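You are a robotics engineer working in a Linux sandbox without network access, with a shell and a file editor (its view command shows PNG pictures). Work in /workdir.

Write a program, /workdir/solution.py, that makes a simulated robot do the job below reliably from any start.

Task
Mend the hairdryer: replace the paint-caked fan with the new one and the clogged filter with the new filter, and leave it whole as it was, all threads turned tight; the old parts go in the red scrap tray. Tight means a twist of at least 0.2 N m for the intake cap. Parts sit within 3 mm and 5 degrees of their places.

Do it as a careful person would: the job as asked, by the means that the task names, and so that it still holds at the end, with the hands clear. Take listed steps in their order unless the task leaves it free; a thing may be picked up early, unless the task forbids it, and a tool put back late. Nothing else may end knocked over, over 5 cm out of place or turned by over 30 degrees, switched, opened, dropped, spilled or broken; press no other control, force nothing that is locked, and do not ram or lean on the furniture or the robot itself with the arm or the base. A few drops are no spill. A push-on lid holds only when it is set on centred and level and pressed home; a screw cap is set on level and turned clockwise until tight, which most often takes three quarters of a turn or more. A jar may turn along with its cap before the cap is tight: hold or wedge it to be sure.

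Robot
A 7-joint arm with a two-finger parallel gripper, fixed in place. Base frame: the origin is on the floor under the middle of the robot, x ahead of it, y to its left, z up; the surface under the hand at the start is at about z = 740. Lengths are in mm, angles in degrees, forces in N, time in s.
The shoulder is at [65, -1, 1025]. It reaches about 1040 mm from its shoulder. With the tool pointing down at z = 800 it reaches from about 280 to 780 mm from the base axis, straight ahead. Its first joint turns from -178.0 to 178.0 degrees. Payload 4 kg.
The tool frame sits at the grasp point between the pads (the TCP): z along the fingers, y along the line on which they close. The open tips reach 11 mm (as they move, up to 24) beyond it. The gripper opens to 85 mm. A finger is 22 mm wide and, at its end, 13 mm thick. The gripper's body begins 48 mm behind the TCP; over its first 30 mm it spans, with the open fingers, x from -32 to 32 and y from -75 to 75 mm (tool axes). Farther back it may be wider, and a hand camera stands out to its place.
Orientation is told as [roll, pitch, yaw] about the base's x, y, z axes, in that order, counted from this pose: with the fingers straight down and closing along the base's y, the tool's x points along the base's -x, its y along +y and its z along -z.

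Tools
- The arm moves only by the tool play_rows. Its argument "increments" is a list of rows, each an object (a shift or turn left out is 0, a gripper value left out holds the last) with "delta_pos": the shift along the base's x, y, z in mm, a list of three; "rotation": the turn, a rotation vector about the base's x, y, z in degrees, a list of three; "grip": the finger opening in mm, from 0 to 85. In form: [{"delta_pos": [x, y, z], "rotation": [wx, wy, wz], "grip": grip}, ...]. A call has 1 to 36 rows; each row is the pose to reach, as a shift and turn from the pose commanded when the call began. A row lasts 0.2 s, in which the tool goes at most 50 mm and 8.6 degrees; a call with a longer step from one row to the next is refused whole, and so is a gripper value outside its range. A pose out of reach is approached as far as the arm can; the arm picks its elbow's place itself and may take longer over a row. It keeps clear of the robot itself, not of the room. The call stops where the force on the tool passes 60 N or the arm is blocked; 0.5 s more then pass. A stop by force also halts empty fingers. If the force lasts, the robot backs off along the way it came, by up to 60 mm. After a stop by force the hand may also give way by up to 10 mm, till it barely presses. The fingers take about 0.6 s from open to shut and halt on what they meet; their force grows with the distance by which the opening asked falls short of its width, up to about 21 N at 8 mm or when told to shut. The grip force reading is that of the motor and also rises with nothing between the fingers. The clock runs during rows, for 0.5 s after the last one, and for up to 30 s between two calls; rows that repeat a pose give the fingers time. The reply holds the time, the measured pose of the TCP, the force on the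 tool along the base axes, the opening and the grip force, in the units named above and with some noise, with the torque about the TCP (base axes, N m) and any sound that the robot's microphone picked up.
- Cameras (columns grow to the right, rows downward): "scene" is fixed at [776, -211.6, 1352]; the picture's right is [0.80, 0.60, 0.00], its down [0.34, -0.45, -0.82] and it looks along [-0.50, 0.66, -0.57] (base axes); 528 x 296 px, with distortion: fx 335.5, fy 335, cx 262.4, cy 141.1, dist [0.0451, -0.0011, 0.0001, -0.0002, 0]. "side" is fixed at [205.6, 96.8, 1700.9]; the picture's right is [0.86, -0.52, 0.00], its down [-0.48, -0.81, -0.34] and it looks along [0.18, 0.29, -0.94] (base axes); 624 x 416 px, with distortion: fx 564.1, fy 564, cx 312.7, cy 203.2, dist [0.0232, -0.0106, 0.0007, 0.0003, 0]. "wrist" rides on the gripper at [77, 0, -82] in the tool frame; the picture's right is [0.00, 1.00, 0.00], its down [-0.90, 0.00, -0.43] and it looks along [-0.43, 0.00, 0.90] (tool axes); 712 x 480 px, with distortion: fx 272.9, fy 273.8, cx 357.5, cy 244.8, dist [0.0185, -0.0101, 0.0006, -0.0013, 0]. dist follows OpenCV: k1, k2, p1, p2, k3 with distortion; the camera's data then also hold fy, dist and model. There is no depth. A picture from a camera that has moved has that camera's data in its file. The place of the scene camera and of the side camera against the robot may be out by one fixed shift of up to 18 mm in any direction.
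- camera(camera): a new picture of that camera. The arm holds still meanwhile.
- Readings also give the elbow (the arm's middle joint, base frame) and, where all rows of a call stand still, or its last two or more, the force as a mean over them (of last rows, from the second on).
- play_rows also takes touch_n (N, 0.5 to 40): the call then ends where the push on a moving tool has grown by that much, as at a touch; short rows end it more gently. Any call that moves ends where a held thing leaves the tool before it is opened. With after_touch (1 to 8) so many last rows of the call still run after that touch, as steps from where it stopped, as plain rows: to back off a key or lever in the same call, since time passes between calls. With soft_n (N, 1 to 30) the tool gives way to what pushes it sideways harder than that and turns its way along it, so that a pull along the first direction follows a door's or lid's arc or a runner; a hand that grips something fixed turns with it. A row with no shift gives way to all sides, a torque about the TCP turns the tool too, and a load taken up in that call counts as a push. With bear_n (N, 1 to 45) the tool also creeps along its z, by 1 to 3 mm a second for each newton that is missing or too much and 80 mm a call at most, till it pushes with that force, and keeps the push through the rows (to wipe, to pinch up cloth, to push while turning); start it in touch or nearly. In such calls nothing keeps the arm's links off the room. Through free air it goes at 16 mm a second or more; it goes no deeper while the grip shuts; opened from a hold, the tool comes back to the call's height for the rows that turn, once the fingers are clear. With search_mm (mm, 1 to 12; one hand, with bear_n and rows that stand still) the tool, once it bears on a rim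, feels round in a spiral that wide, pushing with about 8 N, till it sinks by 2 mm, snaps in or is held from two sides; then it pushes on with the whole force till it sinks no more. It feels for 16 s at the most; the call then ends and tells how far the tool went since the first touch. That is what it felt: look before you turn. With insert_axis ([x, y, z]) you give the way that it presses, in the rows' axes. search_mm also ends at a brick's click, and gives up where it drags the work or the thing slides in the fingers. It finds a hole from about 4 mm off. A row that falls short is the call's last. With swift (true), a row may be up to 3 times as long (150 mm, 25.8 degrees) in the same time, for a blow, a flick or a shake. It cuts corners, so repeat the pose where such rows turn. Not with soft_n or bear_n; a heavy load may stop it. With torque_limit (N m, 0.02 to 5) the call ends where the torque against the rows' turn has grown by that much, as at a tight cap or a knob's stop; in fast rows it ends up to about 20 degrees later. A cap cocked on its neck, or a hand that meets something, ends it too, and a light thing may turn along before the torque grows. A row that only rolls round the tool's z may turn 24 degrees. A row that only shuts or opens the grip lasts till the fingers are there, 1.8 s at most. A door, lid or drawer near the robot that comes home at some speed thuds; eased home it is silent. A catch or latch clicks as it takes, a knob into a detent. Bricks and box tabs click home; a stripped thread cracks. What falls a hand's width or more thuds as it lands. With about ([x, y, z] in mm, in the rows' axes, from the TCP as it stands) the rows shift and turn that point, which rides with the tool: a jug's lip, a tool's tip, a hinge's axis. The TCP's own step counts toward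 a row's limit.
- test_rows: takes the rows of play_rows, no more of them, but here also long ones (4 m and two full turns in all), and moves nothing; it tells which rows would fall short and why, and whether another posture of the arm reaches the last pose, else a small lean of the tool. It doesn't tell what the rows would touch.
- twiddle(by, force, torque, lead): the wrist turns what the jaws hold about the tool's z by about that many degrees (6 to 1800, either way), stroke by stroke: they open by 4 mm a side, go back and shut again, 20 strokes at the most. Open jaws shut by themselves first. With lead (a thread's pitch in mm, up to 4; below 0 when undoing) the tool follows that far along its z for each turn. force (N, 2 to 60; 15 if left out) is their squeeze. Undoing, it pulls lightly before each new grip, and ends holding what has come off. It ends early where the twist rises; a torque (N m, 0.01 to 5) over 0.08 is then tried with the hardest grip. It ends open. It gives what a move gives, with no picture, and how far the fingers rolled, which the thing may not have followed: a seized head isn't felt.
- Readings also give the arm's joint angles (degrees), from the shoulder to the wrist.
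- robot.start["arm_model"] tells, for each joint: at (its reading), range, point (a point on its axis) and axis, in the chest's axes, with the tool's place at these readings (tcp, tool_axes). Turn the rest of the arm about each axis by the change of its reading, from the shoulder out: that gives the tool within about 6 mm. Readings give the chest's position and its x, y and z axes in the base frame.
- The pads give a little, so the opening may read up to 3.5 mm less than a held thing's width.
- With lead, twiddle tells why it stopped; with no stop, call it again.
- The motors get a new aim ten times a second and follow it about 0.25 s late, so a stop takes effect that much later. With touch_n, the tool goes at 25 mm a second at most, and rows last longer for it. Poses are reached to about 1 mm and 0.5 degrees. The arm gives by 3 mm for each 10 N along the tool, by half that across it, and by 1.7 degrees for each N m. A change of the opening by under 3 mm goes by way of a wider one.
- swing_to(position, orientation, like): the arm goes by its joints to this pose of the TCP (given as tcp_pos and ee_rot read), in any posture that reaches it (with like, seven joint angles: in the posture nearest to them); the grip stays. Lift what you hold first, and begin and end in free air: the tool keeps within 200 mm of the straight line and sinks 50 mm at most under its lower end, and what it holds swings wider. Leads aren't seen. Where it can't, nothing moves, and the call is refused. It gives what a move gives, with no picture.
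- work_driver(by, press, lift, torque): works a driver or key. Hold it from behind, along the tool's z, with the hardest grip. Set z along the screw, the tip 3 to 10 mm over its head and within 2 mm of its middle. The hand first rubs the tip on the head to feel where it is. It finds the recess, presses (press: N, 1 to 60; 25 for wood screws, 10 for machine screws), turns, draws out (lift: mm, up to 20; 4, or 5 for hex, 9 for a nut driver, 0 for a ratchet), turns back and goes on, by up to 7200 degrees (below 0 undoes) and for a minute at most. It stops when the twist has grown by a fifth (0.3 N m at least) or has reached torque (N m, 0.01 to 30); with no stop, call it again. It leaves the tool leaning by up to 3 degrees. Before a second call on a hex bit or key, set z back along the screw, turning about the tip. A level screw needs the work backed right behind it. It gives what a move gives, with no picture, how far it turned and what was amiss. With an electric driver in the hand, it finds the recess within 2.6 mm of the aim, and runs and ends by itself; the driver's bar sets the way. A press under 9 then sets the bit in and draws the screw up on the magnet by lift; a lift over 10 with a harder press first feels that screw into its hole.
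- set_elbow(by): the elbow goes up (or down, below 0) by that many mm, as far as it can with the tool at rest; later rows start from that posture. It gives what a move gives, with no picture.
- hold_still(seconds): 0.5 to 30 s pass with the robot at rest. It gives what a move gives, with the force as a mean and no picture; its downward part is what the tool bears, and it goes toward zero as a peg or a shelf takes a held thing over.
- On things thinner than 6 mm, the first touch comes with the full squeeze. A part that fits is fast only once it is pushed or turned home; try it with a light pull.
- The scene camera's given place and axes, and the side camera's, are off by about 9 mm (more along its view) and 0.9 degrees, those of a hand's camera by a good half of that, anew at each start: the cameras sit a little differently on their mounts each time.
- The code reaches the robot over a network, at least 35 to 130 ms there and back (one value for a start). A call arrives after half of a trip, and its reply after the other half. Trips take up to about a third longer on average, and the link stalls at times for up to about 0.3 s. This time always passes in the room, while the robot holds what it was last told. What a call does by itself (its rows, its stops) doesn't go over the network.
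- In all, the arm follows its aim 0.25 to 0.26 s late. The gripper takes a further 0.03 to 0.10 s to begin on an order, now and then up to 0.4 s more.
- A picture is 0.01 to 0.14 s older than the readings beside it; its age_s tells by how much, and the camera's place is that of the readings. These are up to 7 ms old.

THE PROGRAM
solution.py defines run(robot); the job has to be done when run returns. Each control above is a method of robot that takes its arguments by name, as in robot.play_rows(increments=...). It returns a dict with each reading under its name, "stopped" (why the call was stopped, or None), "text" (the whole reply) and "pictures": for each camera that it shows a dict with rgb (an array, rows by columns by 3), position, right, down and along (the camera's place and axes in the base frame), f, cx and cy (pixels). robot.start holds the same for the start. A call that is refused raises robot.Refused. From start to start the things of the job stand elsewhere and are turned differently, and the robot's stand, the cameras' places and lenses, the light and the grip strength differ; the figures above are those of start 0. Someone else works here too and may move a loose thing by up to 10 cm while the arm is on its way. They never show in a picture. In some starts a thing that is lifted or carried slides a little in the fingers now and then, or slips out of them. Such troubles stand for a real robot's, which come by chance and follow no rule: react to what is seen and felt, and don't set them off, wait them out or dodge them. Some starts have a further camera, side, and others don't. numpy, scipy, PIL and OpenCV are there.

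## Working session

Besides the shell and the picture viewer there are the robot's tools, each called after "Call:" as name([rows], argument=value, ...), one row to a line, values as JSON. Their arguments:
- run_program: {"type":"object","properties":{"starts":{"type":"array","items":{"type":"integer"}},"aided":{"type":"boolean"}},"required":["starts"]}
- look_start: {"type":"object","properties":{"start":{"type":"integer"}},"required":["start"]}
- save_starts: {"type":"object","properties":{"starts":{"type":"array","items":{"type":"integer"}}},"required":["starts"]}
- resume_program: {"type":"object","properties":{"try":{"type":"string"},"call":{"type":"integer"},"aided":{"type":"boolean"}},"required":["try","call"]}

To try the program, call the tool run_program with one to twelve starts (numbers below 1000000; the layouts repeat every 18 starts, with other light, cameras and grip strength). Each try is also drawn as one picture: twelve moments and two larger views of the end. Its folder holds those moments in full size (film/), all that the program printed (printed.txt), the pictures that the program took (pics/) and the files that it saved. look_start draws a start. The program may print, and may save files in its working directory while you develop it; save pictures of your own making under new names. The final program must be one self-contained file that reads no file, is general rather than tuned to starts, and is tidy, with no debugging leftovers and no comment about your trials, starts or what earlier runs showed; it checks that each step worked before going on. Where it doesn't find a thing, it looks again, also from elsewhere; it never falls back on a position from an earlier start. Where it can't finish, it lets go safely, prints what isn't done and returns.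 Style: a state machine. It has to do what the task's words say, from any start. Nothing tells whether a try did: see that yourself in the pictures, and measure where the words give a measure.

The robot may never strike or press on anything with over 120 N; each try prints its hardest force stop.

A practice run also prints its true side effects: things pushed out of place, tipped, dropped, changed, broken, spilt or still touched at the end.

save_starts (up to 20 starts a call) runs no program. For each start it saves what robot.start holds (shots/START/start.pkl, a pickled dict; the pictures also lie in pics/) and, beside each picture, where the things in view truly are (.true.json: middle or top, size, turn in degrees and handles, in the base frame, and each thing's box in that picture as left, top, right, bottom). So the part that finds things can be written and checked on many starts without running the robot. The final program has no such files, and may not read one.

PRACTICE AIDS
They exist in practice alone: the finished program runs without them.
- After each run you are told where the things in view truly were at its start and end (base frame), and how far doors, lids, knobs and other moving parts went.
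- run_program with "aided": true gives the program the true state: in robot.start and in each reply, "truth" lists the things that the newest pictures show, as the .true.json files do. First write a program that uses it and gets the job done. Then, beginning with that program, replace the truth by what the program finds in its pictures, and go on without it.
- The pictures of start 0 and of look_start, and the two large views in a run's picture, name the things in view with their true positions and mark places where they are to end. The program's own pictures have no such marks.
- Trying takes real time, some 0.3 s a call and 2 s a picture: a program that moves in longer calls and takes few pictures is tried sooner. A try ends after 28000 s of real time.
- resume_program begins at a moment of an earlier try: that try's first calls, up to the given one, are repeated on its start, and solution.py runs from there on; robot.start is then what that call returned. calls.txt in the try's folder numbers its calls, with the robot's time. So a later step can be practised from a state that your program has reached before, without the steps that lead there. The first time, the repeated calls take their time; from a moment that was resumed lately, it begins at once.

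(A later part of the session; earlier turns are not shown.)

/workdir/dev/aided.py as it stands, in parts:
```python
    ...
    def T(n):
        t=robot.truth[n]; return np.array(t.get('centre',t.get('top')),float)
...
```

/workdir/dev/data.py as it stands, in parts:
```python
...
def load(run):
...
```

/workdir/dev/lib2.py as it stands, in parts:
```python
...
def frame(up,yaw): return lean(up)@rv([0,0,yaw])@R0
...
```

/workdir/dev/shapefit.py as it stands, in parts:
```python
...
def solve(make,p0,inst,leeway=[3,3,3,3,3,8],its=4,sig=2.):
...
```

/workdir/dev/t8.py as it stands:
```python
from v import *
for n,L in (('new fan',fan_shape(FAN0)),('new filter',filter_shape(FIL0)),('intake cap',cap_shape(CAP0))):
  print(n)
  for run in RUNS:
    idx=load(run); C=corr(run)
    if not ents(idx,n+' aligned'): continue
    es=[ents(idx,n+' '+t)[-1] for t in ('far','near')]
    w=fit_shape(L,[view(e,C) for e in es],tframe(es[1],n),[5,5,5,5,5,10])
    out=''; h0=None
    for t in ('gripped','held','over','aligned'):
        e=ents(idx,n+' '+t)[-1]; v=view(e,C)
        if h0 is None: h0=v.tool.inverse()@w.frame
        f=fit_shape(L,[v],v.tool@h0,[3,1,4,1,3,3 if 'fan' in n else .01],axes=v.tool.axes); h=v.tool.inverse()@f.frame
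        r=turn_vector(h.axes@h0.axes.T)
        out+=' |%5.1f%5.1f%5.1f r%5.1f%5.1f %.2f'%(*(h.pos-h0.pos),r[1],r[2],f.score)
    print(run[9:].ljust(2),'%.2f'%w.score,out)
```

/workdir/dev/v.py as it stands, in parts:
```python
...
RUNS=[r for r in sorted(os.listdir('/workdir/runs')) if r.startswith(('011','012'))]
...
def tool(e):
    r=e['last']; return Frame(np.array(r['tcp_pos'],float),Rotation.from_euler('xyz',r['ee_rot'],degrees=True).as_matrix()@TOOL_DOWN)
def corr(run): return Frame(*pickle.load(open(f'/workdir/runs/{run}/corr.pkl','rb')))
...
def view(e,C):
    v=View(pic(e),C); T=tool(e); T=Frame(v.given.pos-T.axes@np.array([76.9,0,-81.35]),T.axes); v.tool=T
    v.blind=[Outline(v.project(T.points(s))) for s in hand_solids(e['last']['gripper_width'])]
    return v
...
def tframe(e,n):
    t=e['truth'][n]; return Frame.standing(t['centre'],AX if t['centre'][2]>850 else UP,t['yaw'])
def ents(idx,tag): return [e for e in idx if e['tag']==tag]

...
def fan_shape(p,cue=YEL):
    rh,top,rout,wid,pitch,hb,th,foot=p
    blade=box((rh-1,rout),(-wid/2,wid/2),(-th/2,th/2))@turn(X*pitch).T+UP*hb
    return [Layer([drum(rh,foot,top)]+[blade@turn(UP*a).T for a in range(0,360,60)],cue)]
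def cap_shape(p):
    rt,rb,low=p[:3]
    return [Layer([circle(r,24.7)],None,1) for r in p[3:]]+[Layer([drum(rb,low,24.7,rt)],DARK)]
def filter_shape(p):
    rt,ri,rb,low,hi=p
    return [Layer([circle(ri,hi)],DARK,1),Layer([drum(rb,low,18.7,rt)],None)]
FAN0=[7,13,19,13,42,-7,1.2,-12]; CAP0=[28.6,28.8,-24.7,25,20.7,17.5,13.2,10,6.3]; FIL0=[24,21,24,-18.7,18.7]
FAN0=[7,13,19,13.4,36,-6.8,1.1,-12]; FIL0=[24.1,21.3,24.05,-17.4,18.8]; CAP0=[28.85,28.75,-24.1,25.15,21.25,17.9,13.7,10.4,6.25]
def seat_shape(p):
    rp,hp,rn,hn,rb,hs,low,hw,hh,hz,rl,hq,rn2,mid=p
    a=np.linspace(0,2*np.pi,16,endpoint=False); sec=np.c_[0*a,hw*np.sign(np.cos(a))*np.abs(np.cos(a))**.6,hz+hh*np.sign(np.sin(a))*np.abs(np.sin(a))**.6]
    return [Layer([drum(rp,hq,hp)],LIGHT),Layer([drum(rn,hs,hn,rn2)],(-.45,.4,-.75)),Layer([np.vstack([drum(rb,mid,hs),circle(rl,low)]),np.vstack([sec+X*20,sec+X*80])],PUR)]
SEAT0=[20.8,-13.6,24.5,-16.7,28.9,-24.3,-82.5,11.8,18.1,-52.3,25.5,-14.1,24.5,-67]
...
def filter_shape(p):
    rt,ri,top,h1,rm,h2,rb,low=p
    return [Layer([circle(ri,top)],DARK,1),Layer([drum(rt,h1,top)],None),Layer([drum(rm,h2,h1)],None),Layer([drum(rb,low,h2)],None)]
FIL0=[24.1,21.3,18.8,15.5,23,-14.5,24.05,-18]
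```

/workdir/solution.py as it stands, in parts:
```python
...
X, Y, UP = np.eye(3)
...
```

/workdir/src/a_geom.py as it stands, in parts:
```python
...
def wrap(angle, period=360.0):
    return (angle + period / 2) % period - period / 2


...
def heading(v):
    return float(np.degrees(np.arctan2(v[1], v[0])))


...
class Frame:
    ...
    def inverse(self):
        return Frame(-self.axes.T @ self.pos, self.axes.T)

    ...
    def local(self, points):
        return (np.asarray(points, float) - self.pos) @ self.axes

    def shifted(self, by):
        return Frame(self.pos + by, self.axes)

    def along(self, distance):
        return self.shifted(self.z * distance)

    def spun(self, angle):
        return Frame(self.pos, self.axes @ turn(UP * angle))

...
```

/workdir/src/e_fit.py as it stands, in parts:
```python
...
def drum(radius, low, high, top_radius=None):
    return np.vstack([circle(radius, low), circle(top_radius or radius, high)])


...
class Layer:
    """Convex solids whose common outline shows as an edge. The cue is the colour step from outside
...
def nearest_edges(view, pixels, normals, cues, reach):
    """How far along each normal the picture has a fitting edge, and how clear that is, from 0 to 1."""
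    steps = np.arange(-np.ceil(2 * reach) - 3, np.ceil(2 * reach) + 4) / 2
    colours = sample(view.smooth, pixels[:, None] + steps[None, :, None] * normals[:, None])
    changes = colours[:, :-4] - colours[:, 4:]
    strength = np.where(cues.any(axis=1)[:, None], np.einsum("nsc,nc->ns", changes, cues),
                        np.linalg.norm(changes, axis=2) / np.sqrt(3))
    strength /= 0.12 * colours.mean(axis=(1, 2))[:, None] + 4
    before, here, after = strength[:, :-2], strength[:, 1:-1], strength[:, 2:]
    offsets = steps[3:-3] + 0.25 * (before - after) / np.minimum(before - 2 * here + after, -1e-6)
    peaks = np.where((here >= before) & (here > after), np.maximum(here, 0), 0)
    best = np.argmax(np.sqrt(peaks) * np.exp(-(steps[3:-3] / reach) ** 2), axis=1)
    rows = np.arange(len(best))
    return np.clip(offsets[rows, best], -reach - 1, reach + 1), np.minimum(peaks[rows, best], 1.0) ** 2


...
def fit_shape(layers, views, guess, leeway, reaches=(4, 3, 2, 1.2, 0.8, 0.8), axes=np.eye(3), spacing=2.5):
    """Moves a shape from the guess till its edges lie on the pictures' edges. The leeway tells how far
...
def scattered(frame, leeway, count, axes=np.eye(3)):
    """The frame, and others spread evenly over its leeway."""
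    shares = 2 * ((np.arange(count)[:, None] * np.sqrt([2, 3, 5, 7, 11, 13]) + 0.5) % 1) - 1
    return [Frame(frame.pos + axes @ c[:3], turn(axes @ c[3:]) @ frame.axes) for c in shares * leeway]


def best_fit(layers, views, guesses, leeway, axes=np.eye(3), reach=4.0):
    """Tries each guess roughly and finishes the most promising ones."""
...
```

View /workdir/pics/z.png

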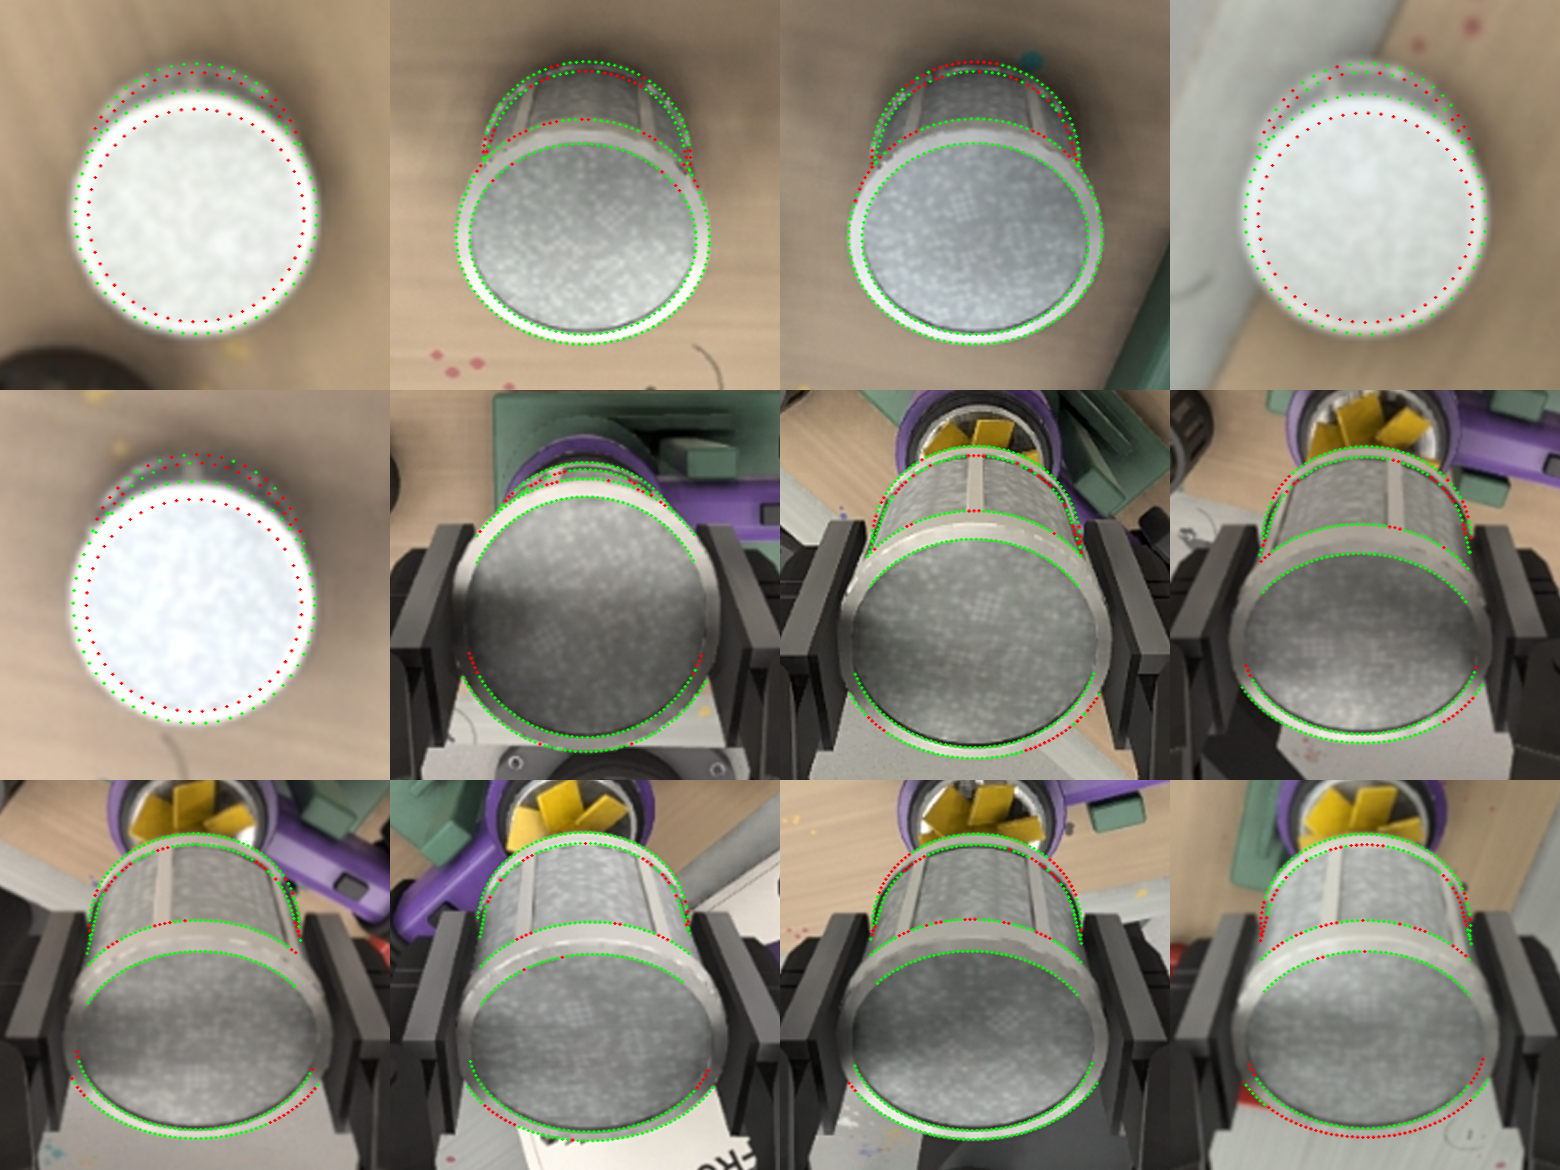

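```bash
cd /workdir/dev && echo 'FIL0=[23.9,21.35,18.8,14,22.7,-14.8,24.1,-17]' >> v.py && sed -i 's/strength \/= 0.12 \* colours.mean(axis=(1, 2))\[:, None\] + 4/strength \/= 0.09 * colours.mean(axis=(1, 2))[:, None] + 4/' ../src/e_fit.py && python - <<'E'
s=open('t8.py').read()
s=s.replace("f=fit_shape(L,[v],v.tool@h0,[3,1,4,1,3,3 if 'fan' in n else .01],axes=v.tool.axes)","lw=np.array([4,1,5,1,4,3 if 'fan' in n else .01]); f=best_fit(L,[v],scattered(v.tool@h0,lw,10,v.tool.axes),lw,axes=v.tool.axes)")
s=s.replace("(('new fan',fan_shape(FAN0)),","(")
open('t8.py','w').write(s)
E
cat > t9.py <<'E'
from v import *
S=seat_shape(SEAT0)
for run in RUNS:
    idx=load(run); C=corr(run); F=fit_shape(cap_shape(CAP0),[view(e,C) for e in idx[1:6]],tframe(idx[1],'intake cap'),[3,3,3,3,3,.01]).frame
    out=''
    def up(L,dz): return [Layer([s+UP*dz for s in l.solids],l.cue,l.marking,l.shows) for l in L]
    v=view(ents(idx,'paint-caked fan far')[0],C)
    D=fit_shape([Layer([drum(20,-10,2),drum(8,0,16)],shows=False)]+S,[v],F,[2,2,.5,.3,.3,2]); out+=' seat %5.1f%5.1f%5.1f %.2f'%(*(D.frame.pos-F.pos),D.score); F=D.frame
    for cue in (DARK,):
        L=fan_shape(FAN0,cue)
        fits=[fit_shape(L,[v],F.along(2.2).spun(s),[.5,.5,.7,.3,.3,8],(2,2,1.2,.8,.8)) for s in range(0,60,10)]
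        fits.sort(key=lambda f:-f.score); sp=lambda f:wrap(heading(f.frame.axes[:,0])+45,60)
        other=[f for f in fits if abs(wrap(sp(f)-sp(fits[0]),60))>6]
        out+=' | old fan spin %5.1f %.2f (%.2f) z %.1f'%(sp(fits[0]),fits[0].score,other[0].score if other else 0,F.local(fits[0].frame.pos)[2])
    for n,L,dz in (('new fan',fan_shape(FAN0),2.2),('new filter',filter_shape(FIL0),2.2),('intake cap',cap_shape(CAP0),0)):
        es=ents(idx,n+' left')
        if not es or es[-1]['truth'][n]['centre'][2]<850: continue
        v=view(es[-1],C); lw=np.array([1.5,1.5,6,1,1,8 if 'fan' in n else .01])
        f=best_fit(L,[v],scattered(F.along(dz+3),lw,8),lw)
        out+=' | %5.1f%5.1f%5.1f %.2f (%d)'%(*F.local(f.frame.pos),f.score,es[-1]['truth'][n]['centre'][2])
    print(run[9:].ljust(2),out)
E
export OMP_NUM_THREADS=1; python t9.py > /tmp/a.txt 2>&1 & OMP_NUM_THREADS=1 python t8.py; wait; cat /tmp/a.txt
```

```text
new filter
1  0.90  | -1.7 -0.5  1.4 r -2.9  0.0 0.64 | -0.6 -0.5  1.1 r  0.3 -0.0 0.71 |  1.0 -0.5  0.5 r  3.8 -0.0 0.80 |  1.0 -0.8  0.6 r  3.8 -0.0 0.82
14 0.74  |  0.6 -0.1  0.0 r  0.4  0.0 0.82 |  0.6  0.0 -0.1 r  0.5  0.0 0.77 |  0.7 -0.1 -0.3 r  0.5 -0.0 0.80 |  0.9 -0.1 -0.2 r  0.7  0.0 0.79
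16 0.78  |  0.3  0.2 -0.9 r  0.2 -0.0 0.81 |  0.8  0.1 -1.1 r  0.6 -0.0 0.82 |  0.8  0.3 -1.2 r  0.6 -0.0 0.77 |  0.8  0.1 -1.2 r  0.7  0.0 0.78
5  0.75  |  0.2  0.6 -0.3 r  0.4 -0.0 0.81 |  0.6  0.6 -0.5 r  0.8 -0.0 0.84 |  0.5  0.7 -0.9 r  0.7 -0.0 0.80 |  0.8  0.8 -0.5 r  0.9 -0.0 0.82
10 0.74  |  0.2 -0.5  0.1 r  0.0  0.0 0.77 |  0.5 -0.5 -0.2 r  0.3 -0.0 0.79 |  0.8 -0.4 -0.4 r  0.6 -0.0 0.81 |  0.8 -0.5 -0.3 r  0.6  0.0 0.81
11 0.77  | -0.5  0.4  0.5 r -0.1  0.0 0.78 | -0.1  0.3  0.3 r  0.2 -0.0 0.79 |  0.1  0.4  0.2 r  0.3  0.0 0.82 |  0.0  0.2  0.1 r  0.3  0.0 0.82
13 0.76  | -0.1 -0.2  0.2 r  0.3 -0.0 0.75 |  0.6 -0.0 -0.3 r  0.8 -0.0 0.83 |  0.6  0.2 -0.3 r  0.9 -0.0 0.79 |  0.7 -0.1 -0.4 r  0.9 -0.0 0.78
2  0.72  |  0.4  0.3 -0.3 r  0.5 -0.0 0.75 |  0.8  0.4 -0.9 r  0.9 -0.0 0.77 |  1.1  0.4 -0.9 r  1.0  0.0 0.74 |  1.0  0.3 -0.9 r  0.9  0.0 0.77
3  0.78  |  0.8 -0.3 -0.1 r  0.4  0.0 0.79 |  1.1 -0.4 -0.2 r  0.6 -0.0 0.76 |  1.1 -0.7 -0.3 r  0.6 -0.0 0.81 |  1.1 -0.6 -0.3 r  0.6  0.0 0.81
4  0.70  | -0.2  0.4  0.5 r -0.4 -0.0 0.75 |  0.6  0.6 -0.1 r  0.4  0.0 0.84 |  0.8  0.5 -0.3 r  0.6 -0.0 0.80 |  0.8  0.4 -0.2 r  0.6 -0.0 0.82
6  0.65  |  0.1  0.0 -0.1 r  0.6  0.0 0.80 |  0.4  0.0 -0.4 r  0.8 -0.0 0.80 |  0.6 -0.0 -0.4 r  0.9  0.0 0.79 |  0.6  0.0 -0.4 r  1.0  0.0 0.81
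7  0.75  |  0.3  0.1 -0.2 r  0.3 -0.0 0.80 |  0.8  0.1 -0.4 r  0.7  0.0 0.82 |  0.8  0.2 -0.5 r  0.7 -0.0 0.81 |  0.8  0.2 -0.5 r  0.7 -0.0 0.82
8  0.69  |  0.6 -0.0 -0.1 r  0.1 -0.0 0.72 |  1.0  0.0 -0.4 r  0.4 -0.0 0.77 |  1.0 -0.1 -0.5 r  0.5 -0.0 0.64 |  1.1 -0.0 -0.5 r  0.5 -0.0 0.71
9  0.65  |  0.6 -0.6  0.2 r  0.5 -0.0 0.74 |  1.2 -0.7 -0.4 r  1.1 -0.0 0.75 |  1.5 -0.5 -0.4 r  1.3  0.0 0.76 |  1.4 -0.7 -0.5 r  1.1 -0.0 0.76
intake cap
1  0.84  | -0.1 -0.4 -0.2 r -0.2 -0.0 0.75 | -0.1 -0.4 -0.2 r -0.2 -0.0 0.80 | -0.0 -0.2 -0.3 r -0.2 -0.0 0.80 | -0.2 -0.3 -0.3 r -0.4 -0.0 0.81
14 0.73  |  0.1 -0.2  0.1 r -0.1 -0.0 0.70 |  0.1 -0.2  0.1 r -0.2  0.0 0.73 |  0.2 -0.1  0.2 r -0.1 -0.0 0.77 |  0.1 -0.2  0.1 r -0.2  0.0 0.77
16 0.86  | -0.1  0.9  0.1 r -0.1 -0.0 0.77 | -0.1  1.0  0.1 r -0.1  0.0 0.80 | -1.3  1.0 -0.9 r -0.0 -0.0 0.77 | -1.2  0.9 -0.7 r  0.1 -0.0 0.77
5  0.84  | -0.2 -0.4 -0.2 r -0.2  0.0 0.71 | -0.1 -0.2 -0.2 r -0.2  0.0 0.74 |  0.0 -0.1 -0.1 r -0.1  0.0 0.76 | -0.0 -0.3 -0.0 r -0.1  0.0 0.76
10 0.84  | -0.2  0.0  0.1 r -0.2 -0.0 0.64 | -0.2  0.1  0.0 r -0.3 -0.0 0.72 | -0.1  0.3  0.0 r -0.2  0.0 0.75 | -0.2 -0.0  0.1 r -0.4  0.0 0.73
11 0.76  |  0.6  0.4 -0.9 r -0.0 -0.0 0.73 |  0.5  0.3 -0.9 r -0.1 -0.0 0.78 |  0.7  0.3 -0.8 r  0.1  0.0 0.78 |  0.6  0.4 -0.9 r -0.0  0.0 0.79
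13 0.75  | -0.1 -0.4  0.2 r -0.2 -0.0 0.69 | -0.2 -0.4  0.1 r -0.3  0.0 0.75 | -0.1 -0.5  0.1 r -0.2  0.0 0.76 | -0.2 -0.4  0.2 r -0.3  0.0 0.77
2  0.74  |  0.1 -0.4 -0.0 r -0.2 -0.0 0.70 |  0.0 -0.5  0.1 r -0.2 -0.0 0.72 |  0.1 -0.3 -0.0 r -0.2  0.0 0.69 | -0.1 -0.5 -0.0 r -0.3  0.0 0.72
3  0.82  | -0.3  0.1 -0.3 r -0.0  0.0 0.75 | -0.3  0.2 -0.2 r  0.0  0.0 0.76 | -0.2  0.2 -0.2 r  0.1  0.0 0.76 | -0.3  0.3 -0.2 r  0.0  0.0 0.75
4  0.82  | -0.3 -0.9 -0.1 r -0.3  0.0 0.62 | -0.2 -0.9 -0.2 r -0.5  0.0 0.70 | -0.3 -0.8 -0.2 r -0.6  0.0 0.67 | -0.3 -1.0 -0.2 r -0.5 -0.0 0.63
6  0.86  |  0.1 -0.1 -0.4 r -0.2  0.0 0.81 |  0.1 -0.0 -0.4 r -0.3  0.0 0.85 | -0.0  0.2 -0.5 r -0.3  0.0 0.83 |  0.1 -0.0 -0.3 r -0.2  0.0 0.83
7  0.82  | -0.3 -0.9 -0.4 r -0.2  0.0 0.74 | -0.3 -0.9 -0.3 r -0.2  0.0 0.78 | -0.3 -0.8 -0.5 r -0.2  0.0 0.81 | -0.5 -0.9 -0.5 r -0.3  0.0 0.80
8  0.74  | -0.1  1.0 -0.2 r -0.1 -0.0 0.62 | -0.2  1.1 -0.2 r -0.1 -0.0 0.69 | -0.2  1.0 -0.2 r -0.2 -0.0 0.65 | -0.2  1.0 -0.1 r -0.1 -0.0 0.67
9  0.84  |  0.2 -0.1 -0.5 r -0.3  0.0 0.72 |  0.2 -0.2 -0.5 r -0.4  0.0 0.78 |  0.1 -0.4 -0.6 r -0.4 -0.0 0.77 |  0.2 -0.1 -0.5 r -0.4 -0.0 0.78
1   seat   1.2  0.1  0.0 0.82 | old fan spin  -0.6 0.60 (0.36) z 2.1 |  -0.6  1.3  5.1 0.24 (909) |   0.6 -0.9  7.7 0.89 (908) |  -0.2  0.4  4.8 0.75 (905)
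14  seat  -0.4 -0.2  0.1 0.79 | old fan spin   0.7 0.65 (0.21) z 1.8 |   0.7 -0.2  2.2 0.88 (904) |   1.0  0.5  3.3 0.79 (903) |   0.2 -0.3  0.0 0.72 (901)
16  seat   0.6 -0.4  0.4 0.82 | old fan spin  -0.3 0.60 (0.40) z 2.5 |  -0.2  0.1  3.6 0.95 (904) |  -0.6  0.6  3.7 0.82 (903) |  -0.8  1.4  5.8 0.73 (905)
5   seat   0.2 -0.6  0.1 0.79 | old fan spin   0.2 0.65 (0.24) z 2.0 |  -0.0  1.1  2.7 0.95 (904) |  -0.5  0.4  3.5 0.83 (903) |  -0.9 -0.4  0.1 0.73 (901)
10  seat   0.0  0.1  0.3 0.79 | old fan spin   0.3 0.65 (0.22) z 2.1 |   0.8 -0.6  2.5 0.95 (904) |   0.4  1.2  3.8 0.80 (903) |   0.3 -0.5  0.5 0.75 (901)
11  seat   0.4  0.3  0.2 0.83 | old fan spin  -0.3 0.60 (0.36) z 2.2 |   0.5 -0.7  2.2 0.95 (904) |   0.7 -0.0  3.0 0.82 (903) |  -0.1 -0.7 -0.3 0.77 (901)
13  seat   0.1 -0.2  0.3 0.79 | old fan spin   1.0 0.69 (0.20) z 2.0 |   0.6  0.1  1.4 0.91 (904) |   0.5 -0.0  3.2 0.79 (903) |   0.2 -0.0 -0.4 0.73 (901)
2   seat   0.6  0.2  0.0 0.77 | old fan spin  -0.7 0.69 (0.25) z 2.0 |   0.4 -0.1  1.8 0.88 (904) |   1.0  0.4  3.7 0.82 (903) |   0.3 -0.4  0.2 0.72 (901)
3   seat   0.0 -0.1  0.4 0.80 | old fan spin   0.7 0.66 (0.22) z 2.3 |   0.0 -0.8  3.5 0.92 (904) |  -0.2 -0.8  3.5 0.83 (903) |   0.3  0.7  0.4 0.81 (901)
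4   seat   0.2 -0.2  0.0 0.79 | old fan spin   0.6 0.63 (0.18) z 1.9 |   0.1  0.0  2.8 0.90 (904) |  -0.5  0.3  3.5 0.76 (903) |  -0.2  0.1 -0.1 0.74 (901)
6   seat   0.4 -0.5  0.1 0.79 | old fan spin   0.5 0.70 (0.20) z 1.9 |   0.3  0.5  1.8 0.93 (904) |   0.4  1.4  3.2 0.79 (903) |  -0.3 -0.8 -0.2 0.73 (901)
7   seat   0.3 -0.4  0.0 0.80 | old fan spin   0.3 0.69 (0.29) z 2.0 |   0.7 -0.8  2.2 0.95 (904) |   0.4  0.5  3.0 0.80 (903) |  -0.2 -0.3  0.1 0.74 (901)
8   seat  -0.5 -0.7  0.1 0.75 | old fan spin   1.0 0.70 (0.18) z 1.9 |   0.3  0.8  2.9 0.90 (904) |  -0.2  0.0  3.6 0.74 (903) |   0.3  1.1 -0.2 0.78 (901)
9   seat  -0.4 -0.1  0.1 0.80 | old fan spin   0.3 0.63 (0.21) z 2.0 |   0.1 -1.0  2.8 0.93 (904) |   0.7  0.7  4.1 0.81 (903) |   0.1 -0.2  0.4 0.74 (901)
```

```bash
cd /workdir/dev && cat > t7.py <<'E'
from shapefit import *
n='new filter'; L=filter_shape(FIL0); inst=[]
for run in RUNS[1:]:
    idx=load(run); C=corr(run)
    es=[ents(idx,n+' '+t)[-1] for t in ('far','near')]; V=[view(e,C) for e in es]
    w=fit_shape(L,V,tframe(es[1],n),[5,5,5,5,5,.1]).frame; T=view(ents(idx,n+' gripped')[-1],C).tool; h0=T.inverse()@w
    for t in ('held','over'):
        v=view(ents(idx,n+' '+t)[-1],C); lw=np.array([4,1,5,1,4,.01]); h=v.tool.inverse()@best_fit(L,[v],scattered(v.tool@h0,lw,6,v.tool.axes),lw,axes=v.tool.axes).frame
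        v.frame=T.shifted(T.axes[:,1]*(h0.pos[1]-h.pos[1]))@v.tool.inverse()@v.frame; V.append(v)
    inst.append((w,V))
p,Fs=solve(filter_shape,FIL0,inst,its=8,sig=np.array([2,2,.001,2,2,2,2,2]))
open('v.py','a').write('FIL0=%s\n'%np.round(p,2).tolist())
E
export OMP_NUM_THREADS=1; python t7.py; sed -i "s/lw=np.array(\[4,1,5,1,4,/lw=np.array([4,1,5,.3,.3,/; s/,('intake cap',cap_shape(CAP0)))/,)/" t8.py; python t8.py
```

```text
0 [ 23.95  21.41  18.8   13.82  22.78 -15.04  24.14 -17.42] score 0.714 0.62 mad 0.316
1 [ 23.97  21.44  18.8   13.76  22.84 -15.21  24.16 -17.64] score 0.73 0.65 mad 0.291
2 [ 23.99  21.45  18.8   13.74  22.87 -15.3   24.16 -17.76] score 0.735 0.66 mad 0.279
3 [ 24.    21.46  18.8   13.73  22.88 -15.37  24.16 -17.83] score 0.737 0.66 mad 0.275
4 [ 24.    21.46  18.8   13.72  22.89 -15.41  24.16 -17.86] score 0.737 0.66 mad 0.274
5 [ 24.    21.47  18.8   13.72  22.9  -15.44  24.16 -17.88] score 0.738 0.66 mad 0.275
6 [ 24.    21.47  18.8   13.72  22.9  -15.45  24.16 -17.88] score 0.738 0.66 mad 0.274
7 [ 24.    21.47  18.8   13.72  22.9  -15.46  24.16 -17.88] score 0.738 0.66 mad 0.275
new filter
1  0.89  | -0.7 -0.5  1.0 r -0.1  0.0 0.67 | -0.6 -0.5  0.9 r  0.0  0.0 0.70 | -0.6 -0.4  1.0 r  0.2  0.0 0.72 | -0.7 -0.6  1.1 r  0.3  0.0 0.70
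14 0.75  |  0.2 -0.1  0.1 r  0.2 -0.0 0.82 |  0.3  0.0 -0.1 r  0.3 -0.0 0.80 |  0.3 -0.1 -0.3 r  0.3 -0.0 0.82 |  0.6 -0.1 -0.1 r  0.4  0.0 0.81
16 0.77  |  0.1  0.1 -1.0 r  0.1 -0.0 0.80 |  0.6  0.0 -1.1 r  0.5 -0.0 0.83 |  0.6  0.2 -1.2 r  0.6 -0.0 0.80 |  0.6  0.2 -1.2 r  0.5 -0.0 0.80
5  0.75  | -0.2  0.5 -0.2 r  0.3 -0.0 0.80 |  0.3  0.5 -0.5 r  0.6  0.0 0.83 |  0.1  0.7 -0.8 r  0.5 -0.0 0.82 |  0.4  0.7 -0.5 r  0.7 -0.0 0.84
10 0.71  | -0.1 -0.4  0.1 r -0.1 -0.0 0.76 | -0.0 -0.4  0.0 r -0.1  0.0 0.80 |  0.2 -0.3 -0.1 r  0.1 -0.0 0.83 |  0.3 -0.4 -0.1 r  0.2  0.0 0.82
11 0.73  | -1.3  0.3  1.0 r -1.0  0.0 0.76 | -1.0  0.2  0.8 r -0.8 -0.0 0.81 | -0.9  0.3  0.7 r -0.7 -0.0 0.83 | -0.9  0.2  0.7 r -0.7 -0.0 0.83
13 0.74  | -0.4 -0.2  0.2 r  0.2 -0.0 0.73 |  0.3 -0.0 -0.4 r  0.8 -0.0 0.84 |  0.3  0.2 -0.3 r  0.8  0.0 0.82 |  0.4 -0.1 -0.3 r  0.8 -0.0 0.79
2  0.73  | -0.2  0.3 -0.1 r  0.2 -0.0 0.73 |  0.2  0.5 -0.7 r  0.6  0.0 0.79 |  0.5  0.5 -0.7 r  0.6 -0.0 0.76 |  0.4  0.3 -0.8 r  0.6  0.0 0.78
3  0.76  |  0.6 -0.3 -0.1 r  0.3 -0.0 0.78 |  0.8 -0.3 -0.2 r  0.4 -0.0 0.76 |  0.7 -0.7 -0.2 r  0.4 -0.0 0.81 |  0.8 -0.6 -0.3 r  0.4 -0.0 0.81
4  0.70  | -0.4  0.4  0.4 r -0.3  0.0 0.74 |  0.4  0.6 -0.2 r  0.4 -0.0 0.84 |  0.5  0.5 -0.2 r  0.6 -0.0 0.80 |  0.6  0.4 -0.3 r  0.6  0.0 0.83
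6  0.67  | -0.3  0.1 -0.1 r  0.3  0.0 0.78 |  0.0  0.0 -0.3 r  0.5  0.0 0.82 |  0.2 -0.1 -0.4 r  0.6  0.0 0.82 |  0.2  0.0 -0.4 r  0.7  0.0 0.83
7  0.76  | -0.1  0.1 -0.2 r  0.1 -0.0 0.79 |  0.4  0.1 -0.3 r  0.5  0.0 0.84 |  0.4  0.2 -0.5 r  0.4  0.0 0.84 |  0.4  0.1 -0.5 r  0.5  0.0 0.85
8  0.68  |  0.4 -0.0 -0.2 r  0.2 -0.0 0.72 |  0.7  0.0 -0.5 r  0.4 -0.0 0.77 |  0.8 -0.1 -0.6 r  0.4  0.0 0.65 |  0.8 -0.1 -0.5 r  0.4 -0.0 0.70
9  0.66  |  0.2 -0.5  0.3 r  0.3 -0.0 0.76 |  0.8 -0.5 -0.3 r  0.7 -0.0 0.76 |  1.0 -0.4 -0.1 r  0.8  0.0 0.76 |  0.9 -0.6 -0.4 r  0.8  0.0 0.76
```

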